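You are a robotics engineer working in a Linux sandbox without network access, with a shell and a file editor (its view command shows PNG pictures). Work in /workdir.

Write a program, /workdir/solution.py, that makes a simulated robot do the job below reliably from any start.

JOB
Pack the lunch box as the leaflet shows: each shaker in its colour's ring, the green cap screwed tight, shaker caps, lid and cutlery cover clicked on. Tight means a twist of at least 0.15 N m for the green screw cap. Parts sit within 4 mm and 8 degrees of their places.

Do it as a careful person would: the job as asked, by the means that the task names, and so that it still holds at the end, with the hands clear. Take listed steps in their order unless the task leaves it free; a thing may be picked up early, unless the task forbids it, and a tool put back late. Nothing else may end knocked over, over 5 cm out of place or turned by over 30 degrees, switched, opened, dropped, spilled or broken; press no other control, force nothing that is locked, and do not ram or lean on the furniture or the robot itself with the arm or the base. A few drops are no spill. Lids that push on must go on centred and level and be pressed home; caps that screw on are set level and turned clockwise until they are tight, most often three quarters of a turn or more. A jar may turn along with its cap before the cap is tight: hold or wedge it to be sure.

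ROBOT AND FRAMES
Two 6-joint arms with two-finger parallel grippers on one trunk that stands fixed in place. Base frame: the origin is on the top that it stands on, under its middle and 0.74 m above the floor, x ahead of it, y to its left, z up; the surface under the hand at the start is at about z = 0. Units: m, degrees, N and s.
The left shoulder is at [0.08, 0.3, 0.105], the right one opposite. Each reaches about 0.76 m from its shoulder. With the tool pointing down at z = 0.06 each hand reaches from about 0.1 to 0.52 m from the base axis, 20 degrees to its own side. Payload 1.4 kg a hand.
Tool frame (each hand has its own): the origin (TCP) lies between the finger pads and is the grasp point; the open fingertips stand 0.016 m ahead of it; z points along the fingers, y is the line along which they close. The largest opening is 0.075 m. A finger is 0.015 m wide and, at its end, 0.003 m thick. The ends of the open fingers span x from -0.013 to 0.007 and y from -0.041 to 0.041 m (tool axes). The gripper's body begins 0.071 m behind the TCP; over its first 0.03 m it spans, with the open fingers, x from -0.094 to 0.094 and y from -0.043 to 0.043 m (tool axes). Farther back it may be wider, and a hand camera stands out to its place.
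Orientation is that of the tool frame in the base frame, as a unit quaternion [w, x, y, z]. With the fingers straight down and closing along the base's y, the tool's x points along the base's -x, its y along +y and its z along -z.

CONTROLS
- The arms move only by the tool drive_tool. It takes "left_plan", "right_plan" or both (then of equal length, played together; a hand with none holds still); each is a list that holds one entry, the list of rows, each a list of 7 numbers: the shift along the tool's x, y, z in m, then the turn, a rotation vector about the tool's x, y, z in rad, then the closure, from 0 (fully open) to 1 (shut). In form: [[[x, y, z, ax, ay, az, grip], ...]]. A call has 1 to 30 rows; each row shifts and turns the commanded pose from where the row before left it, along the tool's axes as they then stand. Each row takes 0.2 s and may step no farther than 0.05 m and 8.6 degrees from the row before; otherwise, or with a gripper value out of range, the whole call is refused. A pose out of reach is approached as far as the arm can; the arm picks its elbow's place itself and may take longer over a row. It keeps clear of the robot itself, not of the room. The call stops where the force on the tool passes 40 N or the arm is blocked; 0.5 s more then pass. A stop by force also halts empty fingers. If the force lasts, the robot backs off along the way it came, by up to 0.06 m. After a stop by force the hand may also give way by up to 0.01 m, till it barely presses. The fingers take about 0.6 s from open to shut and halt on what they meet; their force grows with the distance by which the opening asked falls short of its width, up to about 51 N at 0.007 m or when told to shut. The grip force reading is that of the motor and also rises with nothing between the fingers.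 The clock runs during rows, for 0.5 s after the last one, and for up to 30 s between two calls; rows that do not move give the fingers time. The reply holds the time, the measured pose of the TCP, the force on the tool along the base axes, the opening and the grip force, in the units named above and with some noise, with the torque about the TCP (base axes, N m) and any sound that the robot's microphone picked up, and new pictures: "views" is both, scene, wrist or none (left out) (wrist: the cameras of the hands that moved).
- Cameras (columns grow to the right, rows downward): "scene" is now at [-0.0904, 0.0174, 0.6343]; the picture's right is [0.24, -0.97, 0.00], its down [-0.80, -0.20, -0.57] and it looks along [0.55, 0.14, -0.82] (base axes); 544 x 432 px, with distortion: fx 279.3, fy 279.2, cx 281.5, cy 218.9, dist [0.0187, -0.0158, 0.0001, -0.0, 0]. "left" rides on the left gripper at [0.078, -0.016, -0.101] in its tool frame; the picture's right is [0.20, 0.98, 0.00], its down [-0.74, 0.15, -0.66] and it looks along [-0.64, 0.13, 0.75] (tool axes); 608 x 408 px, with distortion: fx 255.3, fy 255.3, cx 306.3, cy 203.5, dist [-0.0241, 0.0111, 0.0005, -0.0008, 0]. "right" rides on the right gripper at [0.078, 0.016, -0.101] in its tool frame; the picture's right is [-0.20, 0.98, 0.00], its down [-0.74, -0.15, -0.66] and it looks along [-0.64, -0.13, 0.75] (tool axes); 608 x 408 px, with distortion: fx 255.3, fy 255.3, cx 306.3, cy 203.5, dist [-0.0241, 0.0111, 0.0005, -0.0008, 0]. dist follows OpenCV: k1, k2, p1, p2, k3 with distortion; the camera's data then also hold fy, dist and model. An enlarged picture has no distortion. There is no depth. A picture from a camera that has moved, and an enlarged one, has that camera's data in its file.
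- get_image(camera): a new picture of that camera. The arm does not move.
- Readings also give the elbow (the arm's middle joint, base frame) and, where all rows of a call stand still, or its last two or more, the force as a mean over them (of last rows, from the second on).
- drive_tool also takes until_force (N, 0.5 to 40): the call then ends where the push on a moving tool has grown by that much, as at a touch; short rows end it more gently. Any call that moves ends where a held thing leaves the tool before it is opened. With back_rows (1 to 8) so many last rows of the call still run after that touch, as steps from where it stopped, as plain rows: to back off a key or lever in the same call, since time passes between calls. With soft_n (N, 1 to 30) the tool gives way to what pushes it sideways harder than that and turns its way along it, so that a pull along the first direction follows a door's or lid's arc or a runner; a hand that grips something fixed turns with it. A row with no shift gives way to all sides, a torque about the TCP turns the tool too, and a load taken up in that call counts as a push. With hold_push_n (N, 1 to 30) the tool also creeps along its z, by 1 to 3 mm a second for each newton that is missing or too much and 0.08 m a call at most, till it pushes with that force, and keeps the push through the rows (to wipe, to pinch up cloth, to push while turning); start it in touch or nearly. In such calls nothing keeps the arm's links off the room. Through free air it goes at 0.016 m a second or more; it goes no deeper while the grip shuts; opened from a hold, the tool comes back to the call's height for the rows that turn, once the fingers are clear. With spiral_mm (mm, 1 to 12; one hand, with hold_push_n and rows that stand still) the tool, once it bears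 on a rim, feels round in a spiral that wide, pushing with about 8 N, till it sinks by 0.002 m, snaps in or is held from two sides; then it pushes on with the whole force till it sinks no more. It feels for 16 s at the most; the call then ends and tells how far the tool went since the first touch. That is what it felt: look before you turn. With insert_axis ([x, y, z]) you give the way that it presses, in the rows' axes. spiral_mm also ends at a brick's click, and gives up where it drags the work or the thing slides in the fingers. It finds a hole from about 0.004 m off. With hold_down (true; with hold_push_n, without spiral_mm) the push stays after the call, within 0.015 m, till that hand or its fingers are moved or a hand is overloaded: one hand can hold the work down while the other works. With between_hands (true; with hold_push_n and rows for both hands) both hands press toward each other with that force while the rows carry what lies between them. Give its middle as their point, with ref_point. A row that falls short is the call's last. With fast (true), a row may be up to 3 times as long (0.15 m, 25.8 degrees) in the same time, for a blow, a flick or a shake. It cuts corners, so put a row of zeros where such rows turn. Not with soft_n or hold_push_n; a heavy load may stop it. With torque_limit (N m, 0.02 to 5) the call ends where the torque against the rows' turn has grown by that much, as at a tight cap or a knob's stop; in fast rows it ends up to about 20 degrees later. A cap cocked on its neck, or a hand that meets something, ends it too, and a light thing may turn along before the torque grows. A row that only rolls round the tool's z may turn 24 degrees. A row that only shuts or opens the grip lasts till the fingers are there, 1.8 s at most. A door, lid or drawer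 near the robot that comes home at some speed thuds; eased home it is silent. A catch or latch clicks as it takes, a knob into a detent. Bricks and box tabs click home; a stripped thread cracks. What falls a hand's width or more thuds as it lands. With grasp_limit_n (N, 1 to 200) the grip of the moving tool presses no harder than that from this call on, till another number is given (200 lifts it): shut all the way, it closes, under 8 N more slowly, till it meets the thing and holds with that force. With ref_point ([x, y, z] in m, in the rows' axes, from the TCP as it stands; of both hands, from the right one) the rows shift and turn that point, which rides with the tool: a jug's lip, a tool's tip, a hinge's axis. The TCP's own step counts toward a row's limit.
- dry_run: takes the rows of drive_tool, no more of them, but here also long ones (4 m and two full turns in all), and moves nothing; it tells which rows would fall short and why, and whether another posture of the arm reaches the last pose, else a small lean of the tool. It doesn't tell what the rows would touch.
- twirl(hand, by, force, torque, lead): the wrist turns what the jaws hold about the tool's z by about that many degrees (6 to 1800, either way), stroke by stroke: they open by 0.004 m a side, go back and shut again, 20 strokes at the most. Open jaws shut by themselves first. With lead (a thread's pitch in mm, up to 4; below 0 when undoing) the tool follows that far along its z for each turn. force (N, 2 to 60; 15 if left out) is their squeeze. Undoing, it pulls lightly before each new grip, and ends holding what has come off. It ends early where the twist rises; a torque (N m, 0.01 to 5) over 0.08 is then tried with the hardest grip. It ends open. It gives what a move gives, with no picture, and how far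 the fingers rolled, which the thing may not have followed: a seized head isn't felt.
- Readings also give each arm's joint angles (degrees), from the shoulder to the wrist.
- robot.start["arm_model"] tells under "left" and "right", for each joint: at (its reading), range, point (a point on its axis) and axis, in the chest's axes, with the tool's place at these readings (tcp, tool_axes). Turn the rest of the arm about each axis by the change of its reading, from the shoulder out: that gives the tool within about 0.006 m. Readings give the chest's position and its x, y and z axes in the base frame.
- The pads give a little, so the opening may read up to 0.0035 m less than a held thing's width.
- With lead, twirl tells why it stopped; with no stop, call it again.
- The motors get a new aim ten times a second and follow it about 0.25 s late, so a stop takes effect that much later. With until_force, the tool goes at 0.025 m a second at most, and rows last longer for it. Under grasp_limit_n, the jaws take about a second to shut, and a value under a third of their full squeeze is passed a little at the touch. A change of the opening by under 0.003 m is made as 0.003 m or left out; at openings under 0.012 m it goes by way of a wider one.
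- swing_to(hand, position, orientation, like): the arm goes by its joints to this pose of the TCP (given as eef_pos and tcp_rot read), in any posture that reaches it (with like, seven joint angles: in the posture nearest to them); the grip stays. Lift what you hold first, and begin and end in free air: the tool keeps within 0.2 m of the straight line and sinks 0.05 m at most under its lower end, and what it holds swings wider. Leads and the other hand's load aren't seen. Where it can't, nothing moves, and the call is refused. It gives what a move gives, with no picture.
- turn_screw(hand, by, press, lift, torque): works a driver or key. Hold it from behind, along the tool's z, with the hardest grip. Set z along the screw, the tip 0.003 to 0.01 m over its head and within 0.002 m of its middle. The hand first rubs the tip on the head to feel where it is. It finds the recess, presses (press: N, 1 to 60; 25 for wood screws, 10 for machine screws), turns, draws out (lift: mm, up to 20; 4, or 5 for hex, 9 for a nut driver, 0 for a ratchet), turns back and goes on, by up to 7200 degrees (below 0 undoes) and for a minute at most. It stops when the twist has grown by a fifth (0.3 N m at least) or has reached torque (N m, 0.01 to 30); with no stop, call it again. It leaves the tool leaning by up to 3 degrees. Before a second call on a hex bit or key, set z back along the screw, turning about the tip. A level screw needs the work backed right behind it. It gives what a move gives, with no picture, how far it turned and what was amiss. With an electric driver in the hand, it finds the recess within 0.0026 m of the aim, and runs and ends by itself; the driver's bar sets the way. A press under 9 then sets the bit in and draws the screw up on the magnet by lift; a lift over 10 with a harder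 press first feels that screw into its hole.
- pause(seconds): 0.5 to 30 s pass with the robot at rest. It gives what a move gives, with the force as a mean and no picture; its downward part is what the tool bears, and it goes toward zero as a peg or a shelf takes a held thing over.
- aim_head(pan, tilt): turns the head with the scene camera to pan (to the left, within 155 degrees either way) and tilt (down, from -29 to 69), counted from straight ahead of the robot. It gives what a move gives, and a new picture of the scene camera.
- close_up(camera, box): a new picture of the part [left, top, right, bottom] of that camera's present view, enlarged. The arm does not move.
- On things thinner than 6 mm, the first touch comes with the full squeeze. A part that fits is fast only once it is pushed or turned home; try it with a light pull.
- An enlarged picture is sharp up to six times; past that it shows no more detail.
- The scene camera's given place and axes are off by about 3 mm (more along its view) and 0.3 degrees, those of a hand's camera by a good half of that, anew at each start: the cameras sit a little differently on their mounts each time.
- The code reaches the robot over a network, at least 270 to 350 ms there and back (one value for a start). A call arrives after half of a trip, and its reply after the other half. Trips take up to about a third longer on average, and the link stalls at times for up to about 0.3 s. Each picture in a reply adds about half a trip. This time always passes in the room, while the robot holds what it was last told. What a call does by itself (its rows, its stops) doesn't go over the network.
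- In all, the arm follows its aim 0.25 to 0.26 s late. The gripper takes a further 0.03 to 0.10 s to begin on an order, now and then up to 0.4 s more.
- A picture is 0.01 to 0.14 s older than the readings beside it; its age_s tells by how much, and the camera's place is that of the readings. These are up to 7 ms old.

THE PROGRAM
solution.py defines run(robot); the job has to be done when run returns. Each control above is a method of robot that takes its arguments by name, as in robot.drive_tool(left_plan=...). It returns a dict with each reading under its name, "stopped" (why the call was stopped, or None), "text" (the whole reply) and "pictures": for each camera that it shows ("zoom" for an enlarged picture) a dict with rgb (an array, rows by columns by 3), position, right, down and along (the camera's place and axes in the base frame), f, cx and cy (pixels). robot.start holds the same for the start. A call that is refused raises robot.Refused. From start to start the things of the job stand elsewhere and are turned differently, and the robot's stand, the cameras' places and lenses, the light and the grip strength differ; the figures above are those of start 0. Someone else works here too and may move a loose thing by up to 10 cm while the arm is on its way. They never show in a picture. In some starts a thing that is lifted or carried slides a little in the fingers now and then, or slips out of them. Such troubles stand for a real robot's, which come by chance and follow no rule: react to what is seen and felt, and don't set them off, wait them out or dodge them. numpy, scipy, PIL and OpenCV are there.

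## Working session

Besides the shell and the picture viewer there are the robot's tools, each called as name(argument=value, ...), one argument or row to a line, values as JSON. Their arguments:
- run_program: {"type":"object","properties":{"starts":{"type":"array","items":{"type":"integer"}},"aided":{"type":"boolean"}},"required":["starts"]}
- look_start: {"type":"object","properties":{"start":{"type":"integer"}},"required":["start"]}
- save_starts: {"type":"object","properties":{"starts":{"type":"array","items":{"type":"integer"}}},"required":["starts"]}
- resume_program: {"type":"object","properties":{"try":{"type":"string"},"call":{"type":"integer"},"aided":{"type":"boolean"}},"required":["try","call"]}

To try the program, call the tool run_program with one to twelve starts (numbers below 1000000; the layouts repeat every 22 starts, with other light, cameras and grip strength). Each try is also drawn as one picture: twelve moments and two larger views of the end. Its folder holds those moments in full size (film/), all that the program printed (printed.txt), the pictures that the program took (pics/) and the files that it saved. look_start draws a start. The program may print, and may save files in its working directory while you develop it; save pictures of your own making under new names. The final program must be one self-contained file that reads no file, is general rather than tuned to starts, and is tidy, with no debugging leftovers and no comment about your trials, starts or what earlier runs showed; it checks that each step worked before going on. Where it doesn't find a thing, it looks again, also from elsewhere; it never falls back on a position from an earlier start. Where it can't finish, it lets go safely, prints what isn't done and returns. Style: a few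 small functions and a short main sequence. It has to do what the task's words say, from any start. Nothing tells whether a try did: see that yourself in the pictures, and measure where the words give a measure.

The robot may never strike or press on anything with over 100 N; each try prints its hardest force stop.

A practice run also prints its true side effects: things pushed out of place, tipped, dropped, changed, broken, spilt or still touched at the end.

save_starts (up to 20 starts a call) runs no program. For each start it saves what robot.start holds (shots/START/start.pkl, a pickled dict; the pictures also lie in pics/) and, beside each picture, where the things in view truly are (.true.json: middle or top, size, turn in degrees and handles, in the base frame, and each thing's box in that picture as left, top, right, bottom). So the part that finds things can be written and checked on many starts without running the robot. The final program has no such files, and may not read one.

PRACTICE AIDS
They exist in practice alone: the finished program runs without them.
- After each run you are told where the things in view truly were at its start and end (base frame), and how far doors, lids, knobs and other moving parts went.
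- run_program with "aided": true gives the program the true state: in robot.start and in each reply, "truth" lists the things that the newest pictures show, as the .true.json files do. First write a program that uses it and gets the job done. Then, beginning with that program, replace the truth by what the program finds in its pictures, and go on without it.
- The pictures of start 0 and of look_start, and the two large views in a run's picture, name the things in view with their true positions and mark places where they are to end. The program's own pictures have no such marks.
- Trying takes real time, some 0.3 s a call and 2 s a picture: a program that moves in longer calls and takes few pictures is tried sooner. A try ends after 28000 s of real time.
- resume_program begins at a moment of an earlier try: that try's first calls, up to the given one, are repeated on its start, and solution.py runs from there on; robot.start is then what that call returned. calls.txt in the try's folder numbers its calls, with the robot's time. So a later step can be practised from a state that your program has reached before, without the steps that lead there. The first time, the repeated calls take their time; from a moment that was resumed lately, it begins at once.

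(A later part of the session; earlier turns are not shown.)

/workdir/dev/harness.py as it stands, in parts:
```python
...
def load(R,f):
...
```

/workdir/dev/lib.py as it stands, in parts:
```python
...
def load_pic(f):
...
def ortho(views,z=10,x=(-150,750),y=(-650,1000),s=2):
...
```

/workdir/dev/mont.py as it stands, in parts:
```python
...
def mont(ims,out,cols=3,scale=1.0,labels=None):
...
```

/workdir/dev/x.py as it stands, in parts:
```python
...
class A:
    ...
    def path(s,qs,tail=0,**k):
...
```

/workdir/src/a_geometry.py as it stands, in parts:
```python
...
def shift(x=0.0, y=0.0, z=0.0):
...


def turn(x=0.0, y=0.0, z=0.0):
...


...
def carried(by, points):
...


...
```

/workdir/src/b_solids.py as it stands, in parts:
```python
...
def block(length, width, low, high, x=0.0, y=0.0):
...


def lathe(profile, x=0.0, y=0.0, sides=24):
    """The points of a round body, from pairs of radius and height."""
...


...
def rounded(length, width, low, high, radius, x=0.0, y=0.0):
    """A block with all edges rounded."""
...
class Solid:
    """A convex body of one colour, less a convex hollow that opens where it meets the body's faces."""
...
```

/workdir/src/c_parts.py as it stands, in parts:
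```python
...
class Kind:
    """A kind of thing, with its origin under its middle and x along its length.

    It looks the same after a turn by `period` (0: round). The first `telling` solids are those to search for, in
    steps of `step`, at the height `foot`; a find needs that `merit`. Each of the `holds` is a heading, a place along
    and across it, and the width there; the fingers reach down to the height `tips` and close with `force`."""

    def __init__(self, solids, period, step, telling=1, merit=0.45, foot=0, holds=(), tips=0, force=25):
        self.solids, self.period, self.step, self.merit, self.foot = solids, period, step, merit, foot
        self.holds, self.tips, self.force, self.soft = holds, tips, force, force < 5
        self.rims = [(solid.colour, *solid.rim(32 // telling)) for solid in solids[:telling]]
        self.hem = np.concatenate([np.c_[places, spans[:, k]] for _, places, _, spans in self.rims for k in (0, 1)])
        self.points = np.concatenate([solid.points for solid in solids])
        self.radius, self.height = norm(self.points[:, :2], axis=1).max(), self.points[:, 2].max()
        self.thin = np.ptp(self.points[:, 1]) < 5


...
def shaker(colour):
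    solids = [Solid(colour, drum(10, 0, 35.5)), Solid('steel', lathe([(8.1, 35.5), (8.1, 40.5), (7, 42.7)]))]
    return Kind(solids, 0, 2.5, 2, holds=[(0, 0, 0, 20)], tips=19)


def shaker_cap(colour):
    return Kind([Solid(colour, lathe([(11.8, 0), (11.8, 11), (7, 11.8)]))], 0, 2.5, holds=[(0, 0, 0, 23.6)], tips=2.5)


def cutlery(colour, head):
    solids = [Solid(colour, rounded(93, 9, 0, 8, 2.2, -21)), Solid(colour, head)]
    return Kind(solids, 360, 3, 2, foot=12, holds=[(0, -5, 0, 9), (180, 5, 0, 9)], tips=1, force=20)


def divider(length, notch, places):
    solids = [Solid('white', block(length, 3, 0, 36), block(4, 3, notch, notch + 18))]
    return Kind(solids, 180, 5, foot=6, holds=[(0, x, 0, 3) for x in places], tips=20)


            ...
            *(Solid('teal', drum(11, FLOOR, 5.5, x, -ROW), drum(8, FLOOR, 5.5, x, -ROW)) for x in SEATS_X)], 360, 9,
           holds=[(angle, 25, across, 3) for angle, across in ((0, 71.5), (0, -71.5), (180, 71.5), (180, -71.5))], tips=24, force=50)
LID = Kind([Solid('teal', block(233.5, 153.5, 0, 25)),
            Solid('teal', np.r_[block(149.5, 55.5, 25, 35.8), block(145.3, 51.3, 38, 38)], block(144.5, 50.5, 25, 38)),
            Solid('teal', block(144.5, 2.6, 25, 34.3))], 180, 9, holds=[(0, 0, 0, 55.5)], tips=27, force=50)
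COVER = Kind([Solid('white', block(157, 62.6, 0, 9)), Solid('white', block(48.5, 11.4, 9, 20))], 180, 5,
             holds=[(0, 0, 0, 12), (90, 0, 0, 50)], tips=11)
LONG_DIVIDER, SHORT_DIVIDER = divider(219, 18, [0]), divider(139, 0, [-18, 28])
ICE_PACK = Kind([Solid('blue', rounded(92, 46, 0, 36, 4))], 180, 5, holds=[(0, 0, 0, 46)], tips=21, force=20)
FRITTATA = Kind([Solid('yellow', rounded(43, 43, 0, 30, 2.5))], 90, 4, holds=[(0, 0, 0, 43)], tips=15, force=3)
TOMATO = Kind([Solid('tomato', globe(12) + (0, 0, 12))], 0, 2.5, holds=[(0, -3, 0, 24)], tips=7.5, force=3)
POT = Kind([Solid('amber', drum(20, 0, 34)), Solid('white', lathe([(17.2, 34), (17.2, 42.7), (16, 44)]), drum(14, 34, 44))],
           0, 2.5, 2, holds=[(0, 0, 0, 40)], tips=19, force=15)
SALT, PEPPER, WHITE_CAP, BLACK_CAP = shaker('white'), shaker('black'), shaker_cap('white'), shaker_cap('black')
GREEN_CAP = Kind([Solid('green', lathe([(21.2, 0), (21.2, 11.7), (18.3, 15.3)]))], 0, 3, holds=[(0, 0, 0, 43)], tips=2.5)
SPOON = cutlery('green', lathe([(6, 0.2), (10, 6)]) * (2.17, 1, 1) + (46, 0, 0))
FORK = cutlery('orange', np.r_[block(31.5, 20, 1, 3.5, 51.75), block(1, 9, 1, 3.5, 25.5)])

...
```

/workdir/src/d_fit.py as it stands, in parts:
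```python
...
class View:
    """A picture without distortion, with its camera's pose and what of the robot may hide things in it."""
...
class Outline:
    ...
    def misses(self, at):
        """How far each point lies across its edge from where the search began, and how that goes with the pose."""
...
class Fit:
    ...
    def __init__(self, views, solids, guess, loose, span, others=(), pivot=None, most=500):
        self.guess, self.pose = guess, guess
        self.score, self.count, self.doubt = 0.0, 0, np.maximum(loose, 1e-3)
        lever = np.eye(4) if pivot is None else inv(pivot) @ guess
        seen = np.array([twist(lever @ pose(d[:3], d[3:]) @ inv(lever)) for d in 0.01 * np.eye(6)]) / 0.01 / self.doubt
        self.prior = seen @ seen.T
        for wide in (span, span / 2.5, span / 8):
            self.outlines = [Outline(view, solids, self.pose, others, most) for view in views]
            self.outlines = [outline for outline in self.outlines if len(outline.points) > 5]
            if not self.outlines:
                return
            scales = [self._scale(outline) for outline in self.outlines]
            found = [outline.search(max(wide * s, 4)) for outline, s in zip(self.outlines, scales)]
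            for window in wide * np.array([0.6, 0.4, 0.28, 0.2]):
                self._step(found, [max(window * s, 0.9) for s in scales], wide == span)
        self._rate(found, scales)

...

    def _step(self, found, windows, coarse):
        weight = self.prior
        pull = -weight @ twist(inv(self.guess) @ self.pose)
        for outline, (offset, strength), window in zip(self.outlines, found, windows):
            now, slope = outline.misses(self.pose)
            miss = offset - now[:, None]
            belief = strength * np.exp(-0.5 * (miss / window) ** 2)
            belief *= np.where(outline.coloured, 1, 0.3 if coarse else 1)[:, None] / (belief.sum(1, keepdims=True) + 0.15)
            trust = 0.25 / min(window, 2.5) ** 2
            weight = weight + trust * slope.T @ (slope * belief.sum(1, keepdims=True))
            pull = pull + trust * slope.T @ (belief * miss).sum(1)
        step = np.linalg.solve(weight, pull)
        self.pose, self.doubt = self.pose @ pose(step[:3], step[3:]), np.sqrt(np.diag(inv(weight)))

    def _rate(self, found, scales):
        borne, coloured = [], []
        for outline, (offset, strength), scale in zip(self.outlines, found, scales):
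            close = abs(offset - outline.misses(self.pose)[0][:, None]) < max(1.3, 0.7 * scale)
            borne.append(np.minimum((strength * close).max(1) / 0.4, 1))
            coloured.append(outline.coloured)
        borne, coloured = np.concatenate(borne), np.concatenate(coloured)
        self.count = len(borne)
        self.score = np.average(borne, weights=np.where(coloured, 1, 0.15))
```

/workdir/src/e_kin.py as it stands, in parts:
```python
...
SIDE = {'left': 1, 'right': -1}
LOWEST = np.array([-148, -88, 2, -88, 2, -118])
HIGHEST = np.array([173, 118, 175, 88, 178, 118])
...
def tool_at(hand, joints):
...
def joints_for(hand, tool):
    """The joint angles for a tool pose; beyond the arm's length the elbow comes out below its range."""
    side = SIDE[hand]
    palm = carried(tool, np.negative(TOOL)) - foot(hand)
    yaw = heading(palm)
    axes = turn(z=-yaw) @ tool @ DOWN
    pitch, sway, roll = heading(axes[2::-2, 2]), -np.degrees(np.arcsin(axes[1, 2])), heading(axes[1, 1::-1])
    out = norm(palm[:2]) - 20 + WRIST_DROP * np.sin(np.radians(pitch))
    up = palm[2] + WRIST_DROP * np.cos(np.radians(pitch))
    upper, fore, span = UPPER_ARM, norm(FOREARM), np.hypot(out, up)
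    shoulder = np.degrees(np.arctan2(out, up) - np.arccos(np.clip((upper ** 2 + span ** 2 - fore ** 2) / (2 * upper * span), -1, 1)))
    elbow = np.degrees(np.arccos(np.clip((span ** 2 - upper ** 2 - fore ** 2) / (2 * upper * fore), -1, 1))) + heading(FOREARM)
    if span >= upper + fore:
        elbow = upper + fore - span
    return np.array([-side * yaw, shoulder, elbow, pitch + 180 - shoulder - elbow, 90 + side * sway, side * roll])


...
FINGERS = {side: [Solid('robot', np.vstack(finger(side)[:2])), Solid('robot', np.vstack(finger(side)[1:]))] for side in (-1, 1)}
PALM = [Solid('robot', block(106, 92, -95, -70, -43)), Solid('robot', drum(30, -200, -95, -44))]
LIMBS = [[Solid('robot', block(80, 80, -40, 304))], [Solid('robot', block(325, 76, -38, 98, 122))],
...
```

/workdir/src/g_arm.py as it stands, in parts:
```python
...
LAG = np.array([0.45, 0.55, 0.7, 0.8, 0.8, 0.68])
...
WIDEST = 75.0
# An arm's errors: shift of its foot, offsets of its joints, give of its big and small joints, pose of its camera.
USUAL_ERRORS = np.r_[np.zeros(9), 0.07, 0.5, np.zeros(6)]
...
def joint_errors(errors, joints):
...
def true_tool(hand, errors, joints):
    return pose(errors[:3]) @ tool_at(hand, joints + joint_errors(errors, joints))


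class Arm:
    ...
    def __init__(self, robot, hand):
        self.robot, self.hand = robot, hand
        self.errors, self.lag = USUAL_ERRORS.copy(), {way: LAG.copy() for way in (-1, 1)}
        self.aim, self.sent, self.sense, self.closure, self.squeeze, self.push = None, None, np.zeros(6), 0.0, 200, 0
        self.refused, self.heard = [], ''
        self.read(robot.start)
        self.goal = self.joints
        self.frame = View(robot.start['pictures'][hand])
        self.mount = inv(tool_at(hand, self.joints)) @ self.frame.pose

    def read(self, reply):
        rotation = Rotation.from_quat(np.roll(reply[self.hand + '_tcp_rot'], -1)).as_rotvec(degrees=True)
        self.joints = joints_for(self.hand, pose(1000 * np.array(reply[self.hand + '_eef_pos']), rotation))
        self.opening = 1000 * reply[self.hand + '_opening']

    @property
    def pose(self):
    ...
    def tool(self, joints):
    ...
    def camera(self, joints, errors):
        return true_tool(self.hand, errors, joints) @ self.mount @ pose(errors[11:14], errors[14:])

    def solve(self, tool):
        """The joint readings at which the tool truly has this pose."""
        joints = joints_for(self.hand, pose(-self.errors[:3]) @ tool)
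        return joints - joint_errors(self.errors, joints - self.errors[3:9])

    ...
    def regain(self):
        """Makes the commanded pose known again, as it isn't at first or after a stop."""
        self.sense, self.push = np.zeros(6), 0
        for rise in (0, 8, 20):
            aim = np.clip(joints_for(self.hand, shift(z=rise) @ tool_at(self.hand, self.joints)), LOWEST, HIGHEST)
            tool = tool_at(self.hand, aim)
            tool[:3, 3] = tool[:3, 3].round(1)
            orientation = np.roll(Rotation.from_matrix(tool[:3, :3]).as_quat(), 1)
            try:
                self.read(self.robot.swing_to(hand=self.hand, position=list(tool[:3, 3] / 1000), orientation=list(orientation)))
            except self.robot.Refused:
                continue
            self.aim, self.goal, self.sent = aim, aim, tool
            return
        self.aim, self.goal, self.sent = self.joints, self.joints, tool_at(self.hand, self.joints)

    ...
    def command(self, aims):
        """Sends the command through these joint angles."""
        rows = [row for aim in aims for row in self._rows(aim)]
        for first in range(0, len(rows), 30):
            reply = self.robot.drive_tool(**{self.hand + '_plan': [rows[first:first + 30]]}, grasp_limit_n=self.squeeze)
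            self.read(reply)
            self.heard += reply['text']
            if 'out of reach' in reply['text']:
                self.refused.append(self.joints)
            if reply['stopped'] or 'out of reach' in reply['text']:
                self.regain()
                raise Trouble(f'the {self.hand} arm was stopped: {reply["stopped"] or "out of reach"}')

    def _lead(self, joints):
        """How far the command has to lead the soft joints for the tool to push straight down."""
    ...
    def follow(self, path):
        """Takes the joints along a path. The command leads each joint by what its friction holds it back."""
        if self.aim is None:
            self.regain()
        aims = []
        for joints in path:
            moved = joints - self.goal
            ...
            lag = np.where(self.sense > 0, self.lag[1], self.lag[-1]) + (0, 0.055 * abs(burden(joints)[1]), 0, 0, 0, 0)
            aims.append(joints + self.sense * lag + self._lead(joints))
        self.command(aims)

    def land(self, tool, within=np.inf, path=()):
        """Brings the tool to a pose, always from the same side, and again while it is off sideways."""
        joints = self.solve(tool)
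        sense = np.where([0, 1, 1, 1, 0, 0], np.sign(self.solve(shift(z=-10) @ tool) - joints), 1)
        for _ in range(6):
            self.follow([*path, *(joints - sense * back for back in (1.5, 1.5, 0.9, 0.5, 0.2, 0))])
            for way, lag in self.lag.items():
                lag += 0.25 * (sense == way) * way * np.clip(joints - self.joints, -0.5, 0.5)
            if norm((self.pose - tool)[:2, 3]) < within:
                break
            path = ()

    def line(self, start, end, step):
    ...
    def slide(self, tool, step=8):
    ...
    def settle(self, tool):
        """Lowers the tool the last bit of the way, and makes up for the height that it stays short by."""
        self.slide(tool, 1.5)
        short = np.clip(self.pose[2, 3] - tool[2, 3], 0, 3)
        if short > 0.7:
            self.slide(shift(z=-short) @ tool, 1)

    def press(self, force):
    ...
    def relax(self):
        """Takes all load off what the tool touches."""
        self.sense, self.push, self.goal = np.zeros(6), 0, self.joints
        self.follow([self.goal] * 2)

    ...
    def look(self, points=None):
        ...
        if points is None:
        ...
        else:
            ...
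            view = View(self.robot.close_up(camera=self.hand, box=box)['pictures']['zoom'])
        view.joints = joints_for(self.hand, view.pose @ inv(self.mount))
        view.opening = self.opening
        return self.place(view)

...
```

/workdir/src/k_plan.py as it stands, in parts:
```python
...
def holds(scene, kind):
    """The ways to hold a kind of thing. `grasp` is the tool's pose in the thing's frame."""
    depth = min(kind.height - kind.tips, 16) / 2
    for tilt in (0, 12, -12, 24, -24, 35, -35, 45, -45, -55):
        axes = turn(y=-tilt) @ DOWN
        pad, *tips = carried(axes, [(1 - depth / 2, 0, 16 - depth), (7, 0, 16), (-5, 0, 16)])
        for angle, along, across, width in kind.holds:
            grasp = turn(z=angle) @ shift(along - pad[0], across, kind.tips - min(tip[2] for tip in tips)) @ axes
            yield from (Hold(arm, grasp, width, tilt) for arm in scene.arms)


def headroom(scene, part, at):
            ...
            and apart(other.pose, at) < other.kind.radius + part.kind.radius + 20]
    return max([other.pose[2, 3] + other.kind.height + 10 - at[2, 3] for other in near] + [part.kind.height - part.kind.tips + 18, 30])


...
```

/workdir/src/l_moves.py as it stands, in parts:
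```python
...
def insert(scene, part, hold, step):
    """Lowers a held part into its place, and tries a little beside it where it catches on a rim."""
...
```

View /workdir/start0/pics/000_scene.png

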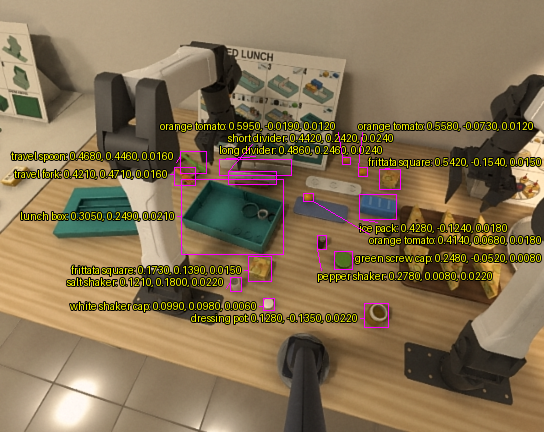

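```bash
cd /workdir; cat > tmp/show.py <<'EOF'
import sys; sys.path.insert(0,'/workdir/dev')
from lib import *
import glob
ims=[];lab=[]
for f in sys.argv[1:]:
    d='runs/'+f
    P=sorted(glob.glob(d+'/pics/*zoom*.png'))[:12]
    V=[View(load_pic(p)) for p in P]
    ims.append(ortho(V,5,(-130,720),(-560,960),2)); lab.append(f)
mont(ims,'tmp/a.png',2,1,lab)
EOF
ls runs/008_start1/pics | head -30; python3 tmp/show.py 008_start1 008_start2 008_start3 008_start5 008_start6 008_start7
```

```text
000_left.json
000_left.png
000_right.json
000_right.png
000_scene.json
000_scene.png
009_scene.json
009_scene.png
010_zoom.json
010_zoom.png
011_zoom.json
011_zoom.png
012_scene.json
012_scene.png
013_zoom.json
013_zoom.png
014_zoom.json
014_zoom.png
015_scene.json
015_scene.png
016_zoom.json
016_zoom.png
017_zoom.json
017_zoom.png
018_scene.json
018_scene.png
019_zoom.json
019_zoom.png
020_zoom.json
020_zoom.png
```

View /workdir/tmp/a.png

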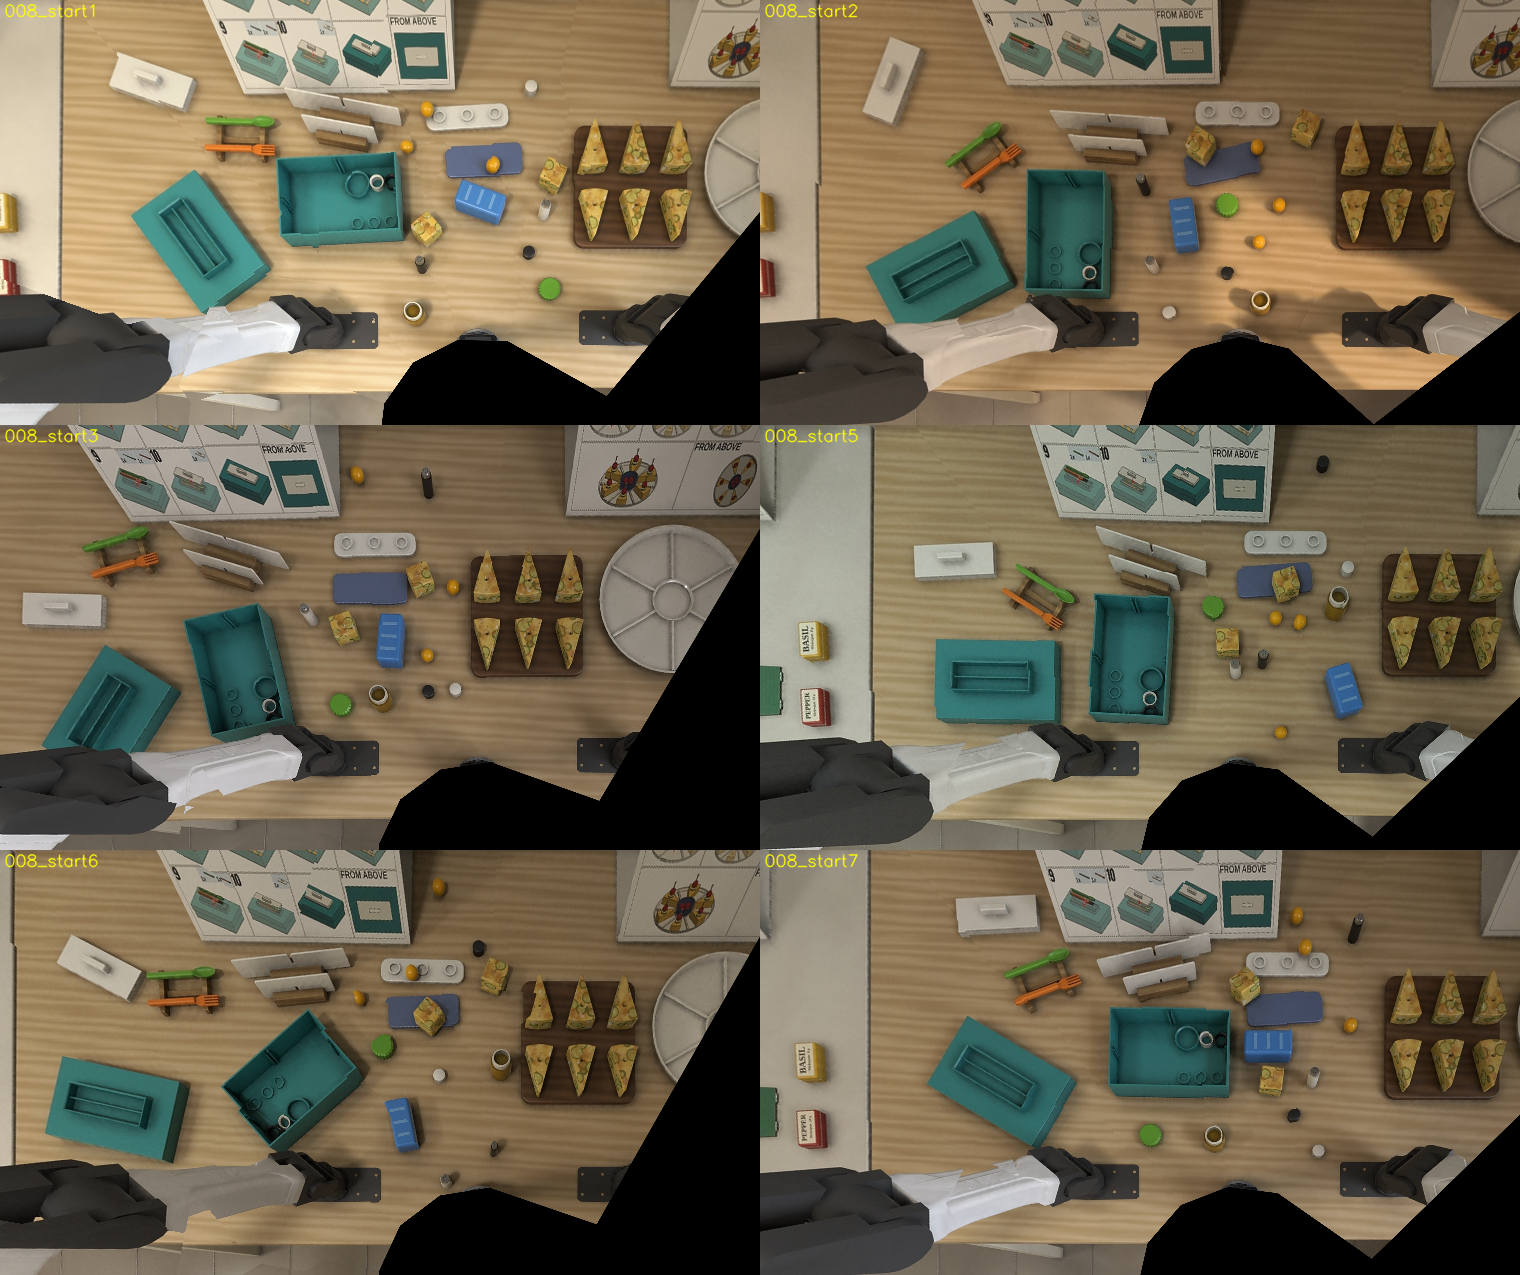

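```bash
cd /workdir; grep -h "STOP" runs/01[4-9]*/log.txt | cut -c1-200 | sort | uniq -c | head; grep -h -i "snap\|sound" runs/019*/log.txt | cut -c1-120 | head -8; python3 - <<'EOF'
import sys; sys.path.insert(0,'/workdir/dev')
from lib import *
for s in (0,1,7):
    L=pickle.load(open(f'runs/019_start{s}/log.pkl','rb')); last=None; out=[]
    for n,name,k,r in L:
        for t in r.get('truth') or []:
            if t['name']=='lunch box':
                p=(round(1000*t['centre'][0]),round(1000*t['centre'][1]),round(t['yaw']))
                if p!=last: out.append((n,p)); last=p
    print(s,out)
    print([ (l.split()[1:3],l.split()[-1]) for l in open(f'runs/019_start{s}/log.txt') if l.startswith('---')])
r=[x for x in L if x[1]=='get_image'][0][3]; print(r.keys())
r=[x for x in L if x[1]=='drive_tool'][0][3]; print(r.keys())
EOF
grep -n "turn" runs/019_start1/log.txt | awk 'NR%5==0' | cut -c1-150 | head -24
```

```text
      1 #175 STOP stopped in row 5 (left hand): the held thing left the tool; the commanded pose is now the measured one
      1 #375 STOP stopped in row 5 (left hand): the held thing left the tool; the commanded pose is now the measured one
      1 #419 STOP stopped in row 4 (left hand): the held thing left the tool; the commanded pose is now the measured one
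      1 #508 STOP stopped in row 4 (left hand): the held thing left the tool; the commanded pose is now the measured one
#173 heard: snap
#200 heard: snap
#400 heard: snap
#168 heard: snap
#409 heard: snap
#166 heard: snap
#169 heard: snap
#218 heard: snap
0 [(1, (305, 249, -97)), (256, (305, 248, -97)), (318, (306, 248, -97)), (335, (306, 247, -97)), (349, (306, 247, -98))]
[(['pepper', 'shaker'], '81'), (['salt', 'shaker'], '104'), (['pot', '#'], '126'), (['black', 'cap'], '151'), (['white', 'cap'], '179'), (['green', 'cap'], '208'), (['lid', '#'], '375'), (['spoon', '#'], '407'), (['fork', '#'], '488'), (['cover', '#'], '510')]
1 [(1, (306, 266, -87)), (230, (305, 266, -87)), (327, (305, 265, -87)), (336, (305, 266, -87)), (344, (304, 266, -87)), (354, (304, 265, -87)), (412, (305, 265, -87)), (414, (304, 265, -87)), (455, (305, 265, -87)), (579, (305, 264, -87))]
[(['pepper', 'shaker'], '79'), (['salt', 'shaker'], '102'), (['pot', '#'], '124'), (['black', 'cap'], '148'), (['white', 'cap'], '175'), (['green', 'cap'], '198'), (['lid', '#'], '383'), (['spoon', '#'], '416'), (['fork', '#'], '485'), (['cover', '#'], '553')]
7 [(1, (300, 132, -91)), (226, (300, 133, -91)), (530, (301, 133, -91))]
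[(['pepper', 'shaker'], '77'), (['salt', 'shaker'], '101'), (['pot', '#'], '122'), (['black', 'cap'], '147'), (['white', 'cap'], '177'), (['green', 'cap'], '225'), (['lid', '#'], '391'), (['spoon', '#'], '421'), (['fork', '#'], '491'), (['cover', '#'], '560')]
dict_keys(['stopped', 'text', 'taken', 'truth'])
dict_keys(['stopped', 'text', 'time', 'left_eef_pos', 'left_tcp_rot', 'left_contact_force', 'left_moment', 'left_opening', 'left_grasp_force', 'left_joint angles', 'left_elbow', 'right_eef_pos', 'right_tcp_rot', 'right_contact_force', 'right_moment', 'right_opening', 'right_grasp_force', 'right_joint angles', 'right_elbow', "left joints allow a turn about the tool's z of", 'chest position', 'chest axes', 'head pan, tilt', 'truth'])
93:   turn 0 -30 0.7 [ -0.6  -2.3 -14.   -1.1   0.8 -29.3] [-0.01, -0.19, 0.05] [2.5, 1.5, 9.2]
98:   turn 1 0 0.57 [-0.1 -1.4 -2.2 -0.2  0.7  0.6] [0.03, 0.05, 0.06] [1.1, -0.3, 16.3]
103:   turn 1 -30 0.6 [ -0.1  -1.8  -2.6   0.3   0.7 -29.4] [0.0, 0.11, 0.05] [1.4, 0.6, 17.4]
108:   turn 2 0 0.49 [ 1.3 -1.2 -3.2 -0.1  0.3  0.5] [0.08, 0.09, 0.09] [1.2, -0.1, 16.6]
113:   turn 2 -30 0.7 [  0.8  -2.5  -3.6  -0.1   0.3 -29.3] [0.05, 0.07, 0.07] [1.3, 1.8, 16.1]
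118:   turn 3 0 0.63 [-0.3 -1.6 -3.4 -0.   1.   0.6] [-0.05, 0.05, 0.09] [2.5, 0.3, 16.0]
123:   turn 3 -30 0.69 [ -0.7  -2.2  -3.8  -0.1   1.2 -29.3] [-0.01, 0.02, 0.05] [1.5, 0.1, 15.6]
128:   turn 4 0 0.49 [ 1.8 -1.7 -2.7 -0.3  0.4  0.5] [0.06, 0.07, 0.0] [1.8, 0.7, 16.7]
133:   turn 4 -30 0.7 [  1.1  -2.8  -3.   -0.1   0.4 -29.3] [0.01, 0.11, 0.09] [2.4, 1.1, 16.7]
138:   turn 5 0 0.47 [-1.1 -1.8 -2.5 -0.1  1.3  0.5] [0.02, 0.06, 0.05] [1.9, 0.2, 16.4]
143:   turn 5 -30 0.68 [ -1.3  -1.9  -2.8   0.1   1.4 -29.3] [0.01, 0.13, 0.06] [2.6, 0.8, 16.0]
148:   turn 6 0 0.49 [ 1.2 -2.  -1.8 -0.2  0.4  0.5] [0.05, 0.07, 0.08] [1.7, 1.0, 17.2]
153:   turn 6 -30 0.61 [  0.9  -2.9  -2.4  -0.1   0.4 -29.4] [-0.02, 0.1, 0.04] [1.9, 0.5, 18.5]
158:   turn 7 0 0.47 [ 0.3 -2.  -2.9 -0.2  1.1  0.5] [-0.02, 0.03, 0.1] [2.1, -1.4, 16.6]
163:   turn 7 -30 0.27 [  0.   -2.5  -3.1   0.    1.2 -29.7] [0.01, 0.11, 0.05] [2.2, -0.1, 16.1]
168:   turn 8 0 0.65 [ 0.7 -2.3 -3.2 -0.5  0.5  0.6] [-0.02, 0.02, 0.06] [2.4, 0.1, 15.9]
173:   turn 8 -30 0.6 [  0.3  -2.6  -3.9  -0.2   0.7 -29.4] [0.01, 0.06, 0.06] [2.0, 2.0, 16.9]
178:   turn 9 0 0.58 [ 1.3 -2.1 -3.4 -0.5  0.5  0.6] [0.04, 0.01, 0.07] [2.5, 0.7, 16.3]
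183:   turn 9 -30 1.37 [  1.1  -3.1  -4.1  -0.2   0.6 -28.6] [-0.03, 0.04, 0.17] [2.7, 1.4, 17.1]
```

```bash
cd /workdir; cp -r src tmp/src_019; python3 - <<'EOF'
import re
def sub(f,a,b,n=1):
    s=open('src/'+f).read(); assert s.count(a)>=1,(f,a); open('src/'+f,'w').write(s.replace(a,b) if n==0 else s.replace(a,b,n))
# ---- kinematics
sub('e_kin.py','LOWEST = np.array([-148, -88, 2, -88, 2, -118])','LOWEST = np.array([-148, -88, 20, -88, 2, -118])')
sub('e_kin.py',"""    if span >= upper + fore:
        elbow = upper + fore - span
""","""    elbow -= max(span - upper - fore, 0)
""")
sub('e_kin.py',"""PALM = [""","""FINGERTIPS = [Solid('black', [(x, side * (37.7 + y), z) for z, back, thick in ((15.5, -3, 2), (13, -6.6, 3), (-16, -30, 7.5))
                              for x in (6.3, back) for y in (0, thick)]) for side in (-1, 1)]
PAD = np.array([(x, 0, z) for z in np.arange(15.5, -12, -1) for x in np.arange(6, max(z - 19, -13), -1)])
PALM = [""")
# ---- fit
sub('d_fit.py',"self._step(found, [max(window * s, 0.9) for s in scales], wide == span)","self._step(found, scales, window, wide == span)")
sub('d_fit.py',"def _step(self, found, windows, coarse):","def _step(self, found, scales, within, coarse):")
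sub('d_fit.py',"""        for outline, (offset, strength), window in zip(self.outlines, found, windows):
            now, slope = outline.misses(self.pose)
            miss = offset - now[:, None]
""","""        for outline, (offset, strength), scale in zip(self.outlines, found, scales):
            now, slope = outline.misses(self.pose)
            miss, window = offset - now[:, None], max(within * scale, 0.9)
""")
sub('d_fit.py',"trust = 0.25 / min(window, 2.5) ** 2","trust = min(30 / len(now), 1) / max(min(window, 2.5), 0.25 * scale) ** 2")
# ---- parts
sub('c_parts.py',"""    and across it, and the width there; the fingers reach down to the height `tips` and close with `force`.\"\"\"

    def __init__(self, solids, period, step, telling=1, merit=0.45, foot=0, holds=(), tips=0, force=25):""","""    and across it, and the width there; the fingers cover the heights `pads` and close with `force`.\"\"\"

    def __init__(self, solids, period, step, telling=1, merit=0.45, foot=0, holds=(), pads=(0, 0), force=50):""")
sub('c_parts.py',"self.holds, self.tips, self.force, self.soft = holds, tips, force, force < 5","self.holds, self.pads, self.force, self.soft = holds, pads, force, force < 5")
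sub('c_parts.py',"holds=[(0, 0, 0, 20)], tips=19)","holds=[(0, 0, 0, 20)], pads=(19, 35), force=25)")
sub('c_parts.py',"lathe([(11.8, 0), (11.8, 11), (7, 11.8)]))], 0, 2.5, holds=[(0, 0, 0, 23.6)], tips=2.5)","lathe([(11.9, 0), (11.9, 11.2), (7, 12)]))], 0, 2.5, holds=[(0, 0, 0, 23.8)], pads=(1.5, 11))")
sub('c_parts.py',"rounded(93, 9, 0, 8, 2.2, -21)","rounded(93, 10.2, 0, 8, 2.8, -21)")
sub('c_parts.py',"holds=[(0, -5, 0, 9), (180, 5, 0, 9)], tips=1, force=20)","holds=[(0, -5, 0, 10), (180, 5, 0, 10)], pads=(-0.5, 8), force=25)")
sub('c_parts.py',"for x in places], tips=20)","for x in places], pads=(20, 36), force=25)")
sub('c_parts.py',"tips=24, force=50)","pads=(26, 42))")
sub('c_parts.py',"tips=27, force=50)","pads=(27, 38))")
sub('c_parts.py',"(90, 0, 0, 50)], tips=11)","(90, 0, 0, 50)], pads=(10.5, 20))")
sub('c_parts.py',"rounded(92, 46, 0, 36, 4))], 180, 5, holds=[(0, 0, 0, 46)], tips=21, force=20)","rounded(92, 45, 0, 36, 3.5))], 180, 5, holds=[(0, 0, 0, 45)], pads=(19, 33), force=25)")
sub('c_parts.py',"rounded(43, 43, 0, 30, 2.5))], 90, 4, holds=[(0, 0, 0, 43)], tips=15, force=3)","rounded(43, 43, 0, 30, 3))], 90, 4, holds=[(0, 0, 0, 43)], pads=(13, 28), force=3)")
sub('c_parts.py',"holds=[(0, -3, 0, 24)], tips=7.5, force=3)","holds=[(0, 0, 0, 24)], pads=(6, 18), force=3)")
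sub('c_parts.py',"holds=[(0, 0, 0, 40)], tips=19, force=15)","holds=[(0, 0, 0, 40)], pads=(18, 34), force=15)")
sub('c_parts.py',"lathe([(21.2, 0), (21.2, 11.7), (18.3, 15.3)]))], 0, 3, holds=[(0, 0, 0, 43)], tips=2.5)","lathe([(21.2, 0), (21.2, 11.9), (18.5, 15.5)]))], 0, 3, holds=[(0, 0, 0, 43)], pads=(1.5, 12))")
sub('c_parts.py',"lathe([(6, 0.2), (10, 6)]) * (2.17, 1, 1) + (46, 0, 0)","lathe([(6, 0.2), (10, 8)]) * (2.24, 1, 1) + (46, 0, 0)")
sub('c_parts.py',"np.r_[block(31.5, 20, 1, 3.5, 51.75), block(1, 9, 1, 3.5, 25.5)]","np.r_[block(31.5, 20, 2.5, 5.5, 51.75), block(1, 9, 2.5, 5.5, 25.5)]")
# ---- arm
sub('g_arm.py',"give of its big and small joints, pose of its camera.","give of its big and small joints, pose of its tool.")
sub('g_arm.py',"return pose(errors[:3]) @ tool_at(hand, joints + joint_errors(errors, joints))","return pose(errors[:3]) @ tool_at(hand, joints + joint_errors(errors, joints)) @ pose(errors[11:14], errors[14:])")
sub('g_arm.py',"""        self.aim, self.sent, self.sense, self.closure, self.squeeze, self.push = None, None, np.zeros(6), 0.0, 200, 0
        self.refused, self.heard = [], ''
""","""        self.aim, self.sent, self.sense, self.sag = None, None, np.zeros(6), np.zeros(6)
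        self.closure, self.squeeze, self.push, self.snapped, self.refused = 0.0, 200, 0, False, []
""")
sub('g_arm.py',"self.mount = inv(tool_at(hand, self.joints)) @ self.frame.pose","self.mount = self.stated_mount = inv(tool_at(hand, self.joints)) @ self.frame.pose")
sub('g_arm.py',"        self.opening = 1000 * reply[self.hand + '_opening']\n","        self.opening, self.torque = 1000 * reply[self.hand + '_opening'], reply[self.hand + '_moment'][2]\n        self.snapped |= 'snap' in reply.get('text', '')\n")
sub('g_arm.py',"            self.heard += reply['text']\n","")
sub('g_arm.py',"@ self.mount @ pose(errors[11:14], errors[14:])","@ self.mount")
sub('g_arm.py',"joints = joints_for(self.hand, pose(-self.errors[:3]) @ tool)","joints = joints_for(self.hand, pose(-self.errors[:3]) @ tool @ pose(-self.errors[11:14], -self.errors[14:]))")
sub('g_arm.py',"self.sense, self.push = np.zeros(6), 0\n        for rise","self.sense, self.sag, self.push = np.zeros(6), np.zeros(6), 0\n        for rise")
sub('g_arm.py',"aims.append(joints + self.sense * lag + self._lead(joints))","aims.append(joints + self.sense * lag + self.sag + self._lead(joints))")
sub('g_arm.py',"""and again while it is off sideways.\"\"\"
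        joints = self.solve(tool)
""","""and again while it is off. Learns friction and sag.\"\"\"
        joints, self.sag = self.solve(tool), np.zeros(6)
""")
sub('g_arm.py',"""            for way, lag in self.lag.items():
                lag += 0.25 * (sense == way) * way * np.clip(joints - self.joints, -0.5, 0.5)
            if norm((self.pose - tool)[:2, 3]) < within:
                break
            path = ()
""","""            slight = np.clip(joints - self.joints, -0.3, 0.3)
            for way, lag in self.lag.items():
                self.lag[way] = np.clip(lag + 0.3 * (sense == way) * way * slight, LAG - 0.35, LAG + 0.35)
            if norm((self.pose - tool)[:3, 3] * (1, 1, 0.3)) < within:
                break
            path, self.sag = (), self.sag + 0.7 * np.clip(joints - self.joints - slight, -1.5, 1.5)
""")
sub('g_arm.py',"""        self.slide(tool, 1.5)
        short = np.clip(self.pose[2, 3] - tool[2, 3], 0, 3)
        if short > 0.7:
            self.slide(shift(z=-short) @ tool, 1)
""","""        self.slide(shift(z=1) @ tool, 1.5)
        for _ in range(2):
            short = min(self.pose[2, 3] - tool[2, 3], 2)
            if short > 0.6:
                self.slide(shift(z=-short) @ self.tool(self.goal), 1)
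""")
sub('g_arm.py',"self.sense, self.push, self.goal = np.zeros(6), 0, self.joints","self.sense, self.sag, self.push, self.goal = np.zeros(6), np.zeros(6), 0, self.joints")
sub('g_arm.py',"view.pose @ inv(self.mount))","view.pose @ inv(self.stated_mount))")
# ---- holds
sub('k_plan.py',"""    depth = min(kind.height - kind.tips, 16) / 2
    for tilt""","""    low, high = kind.pads
    for tilt""")
sub('k_plan.py',"""        pad, *tips = carried(axes, [(1 - depth / 2, 0, 16 - depth), (7, 0, 16), (-5, 0, 16)])
        for angle, along, across, width in kind.holds:
            grasp = turn(z=angle) @ shift(along - pad[0], across, kind.tips - min(tip[2] for tip in tips)) @ axes
""","""        x, _, z = carried(axes, PAD).T
        for angle, along, across, width in kind.holds:
            grasp = turn(z=angle) @ shift(along - x[z - z.min() < high - low].mean(), across, low - z.min()) @ axes
""")
sub('k_plan.py',"part.kind.height - part.kind.tips + 18","part.kind.height - part.kind.pads[0] + 18")
EOF
sed -n 1,200p runs/019_start1/log.txt | grep -E "grasp|in hand|down|locate" | head -40; python3 - <<'EOF'
import sys; sys.path.insert(0,'/workdir/dev')
from lib import *
for k,n in ((TOMATO,'tom'),(WHITE_CAP,'cap'),(SALT,'salt'),(SPOON,'spoon')):
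    class S: arms=[0]
    print(n,[(h.tilt,h.grasp[[0,2],3].round(1).tolist()) for h in holds(S,k)][::len(k.holds)])
EOF
```

```text
  locate pepper shaker 0.94 120 [ 1.3 -1.3 -0.  -0.   0.  -0. ]
  grasp pepper shaker [-0.6 -0.1  2.2 -0.4  0.2 -0.1] opening 19.0 20
  in hand pepper shaker 0.86 221 [ 1.   0.5 -0.9  0.6 -0.3 -0.1]
  locate box 0.77 450 [ 0.2  1.1 -0.3 -0.   0.  -0.2]
  down [ 0.4  0.2 -0.3  0.1 -0.5  0.2]
  locate box 0.8 451 [ 0.1  0.  -0.2 -0.  -0.1 -0. ]
  locate salt shaker 0.95 119 [ 1.2 -0.8  0.1 -0.   0.   0. ]
  grasp salt shaker [ 0.2 -0.1  0.6 -0.3 -0.1 -0.2] opening 18.700000000000003 20
  in hand salt shaker 0.97 228 [ 1.6  0.3 -3.8  0.2 -0.7 -0.3]
  locate box 0.87 891 [-0.8  0.1  0.5 -0.1 -0.1 -0.2]
  down [ 0.6  0.3 -0.2  0.1  0.1  0.2]
  locate box 0.87 799 [ 0.4 -0.2 -0.4 -0.2 -0.  -0.1]
  locate pot 0.89 319 [ 2.1 -1.6  0.2 -0.  -0.   0. ]
  grasp pot [ 0.2 -0.7  1.2 -0.3 -0.1 -0.1] opening 39.1 40
  in hand pot 0.97 295 [ 0.3  0.6 -1.8  0.5 -0.2  0.1]
  locate box 0.87 557 [-0.4 -0.1  0.4 -0.3  0.2  0.1]
  down [ 0.9  0.5 -0.1  0.3  0.1  0.1]
  locate box 0.87 631 [-0.2 -0.   0.2 -0.1 -0.1  0.1]
  locate black cap 1.0 78 [ 1.2 -0.7  0.1 -0.  -0.   0. ]
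  grasp black cap [-0.7 -1.4  2.5 -0.3  0.2 -0.1] opening 22.599999999999998 23.6
  in hand black cap 0.97 222 [ 2.1  0.4 -2.5  0.5 -0.6 -0.1]
  locate box 0.89 646 [ 0.4  0.2 -0.5 -0.1 -0.2 -0.3]
  down [0.2 0.5 1.3 0.4 0.4 0. ]
  locate box 0.83 538 [ 0.1  0.1 -0.2 -0.1 -0.1  0. ]
  locate white cap 0.7 88 [-5.9  0.6 -0.4 -0.   0.  -0. ]
  grasp white cap [2.6 0.3 2.6 0.2 0.5 0.2] opening 0.0 23.6
  locate white cap 0.83 79 [14.5  8.8  0.2 -0.   0.  -0. ]
  locate white cap 0.76 87 [ 1.2  1.  -0.3 -0.   0.   0. ]
  grasp white cap [-0.2  1.1  1.3  0.3 -0.3  0.1] opening 0.0 23.6
  locate green cap 0.73 191 [ 1.2  2.   0.5  0.  -0.   0. ]
  grasp green cap [ 0.   0.6  1.1  0.3 -0.   0. ] opening 42.0 43
  in hand green cap 0.86 307 [ 1.9 -0.5 -2.4 -0.7  0.3 -0.3]
  locate green cap 0.61 190 [ 0.7 -1.3  0.5 -0.   0.  -0. ]
  grasp green cap [ 0.5  0.4  1.4 -0.2  0.  -0.2] opening 42.0 43
  in hand green cap 0.91 311 [ 1.4  0.1 -2.6  0.3 -0.6  0.2]
  locate box 0.9 525 [-0.4 -0.5  0.4 -0.1  0.3  0.2]
  down [-1.5  0.1  5.   0.6  1.2 -0. ]
  locate box 0.77 586 [ 1.4 -0.3 -2.  -0.3  0.3  0.1]
  locate lid 0.94 950 [ 0.2  0.2  0.2  0.5  0.2 -0. ]
  grasp lid [-0.2 -0.1  1.9 -0.3 -0.  -0.1] opening 55.7 55.5
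tom [(0, [-1.4, 21.5]), (12, [-2.5, 22.4]), (-12, [-0.3, 21.8]), (24, [-3.7, 22.6]), (-24, [0.7, 21.4]), (35, [-4.9, 22.1]), (-35, [1.2, 20.4]), (45, [-5.7, 21.2]), (-45, [1.1, 19.1]), (-55, [1.0, 19.6])]
cap [(0, [-1.0, 17.0]), (12, [-2.2, 17.9]), (-12, [0.3, 17.3]), (24, [-3.7, 18.1]), (-24, [1.3, 16.9]), (35, [-5.2, 17.6]), (-35, [1.9, 15.9]), (45, [-6.2, 16.7]), (-45, [1.9, 14.6]), (-55, [1.6, 15.1])]
salt [(0, [-1.9, 34.5]), (12, [-2.8, 35.4]), (-12, [-1.0, 34.8]), (24, [-3.7, 35.6]), (-24, [-0.3, 34.4]), (35, [-4.4, 35.1]), (-35, [-0.1, 33.4]), (45, [-4.6, 34.2]), (-45, [-0.2, 32.1]), (-55, [0.3, 32.6])]
spoon [(0, [-5.7, 15.0]), (12, [-7.0, 15.9]), (-12, [-4.5, 15.3]), (24, [-8.7, 16.1]), (-24, [-3.4, 14.9]), (35, [-10.3, 15.6]), (-35, [-2.8, 13.9]), (45, [-11.4, 14.7]), (-45, [-2.9, 12.6]), (-55, [-3.2, 13.1])]
```

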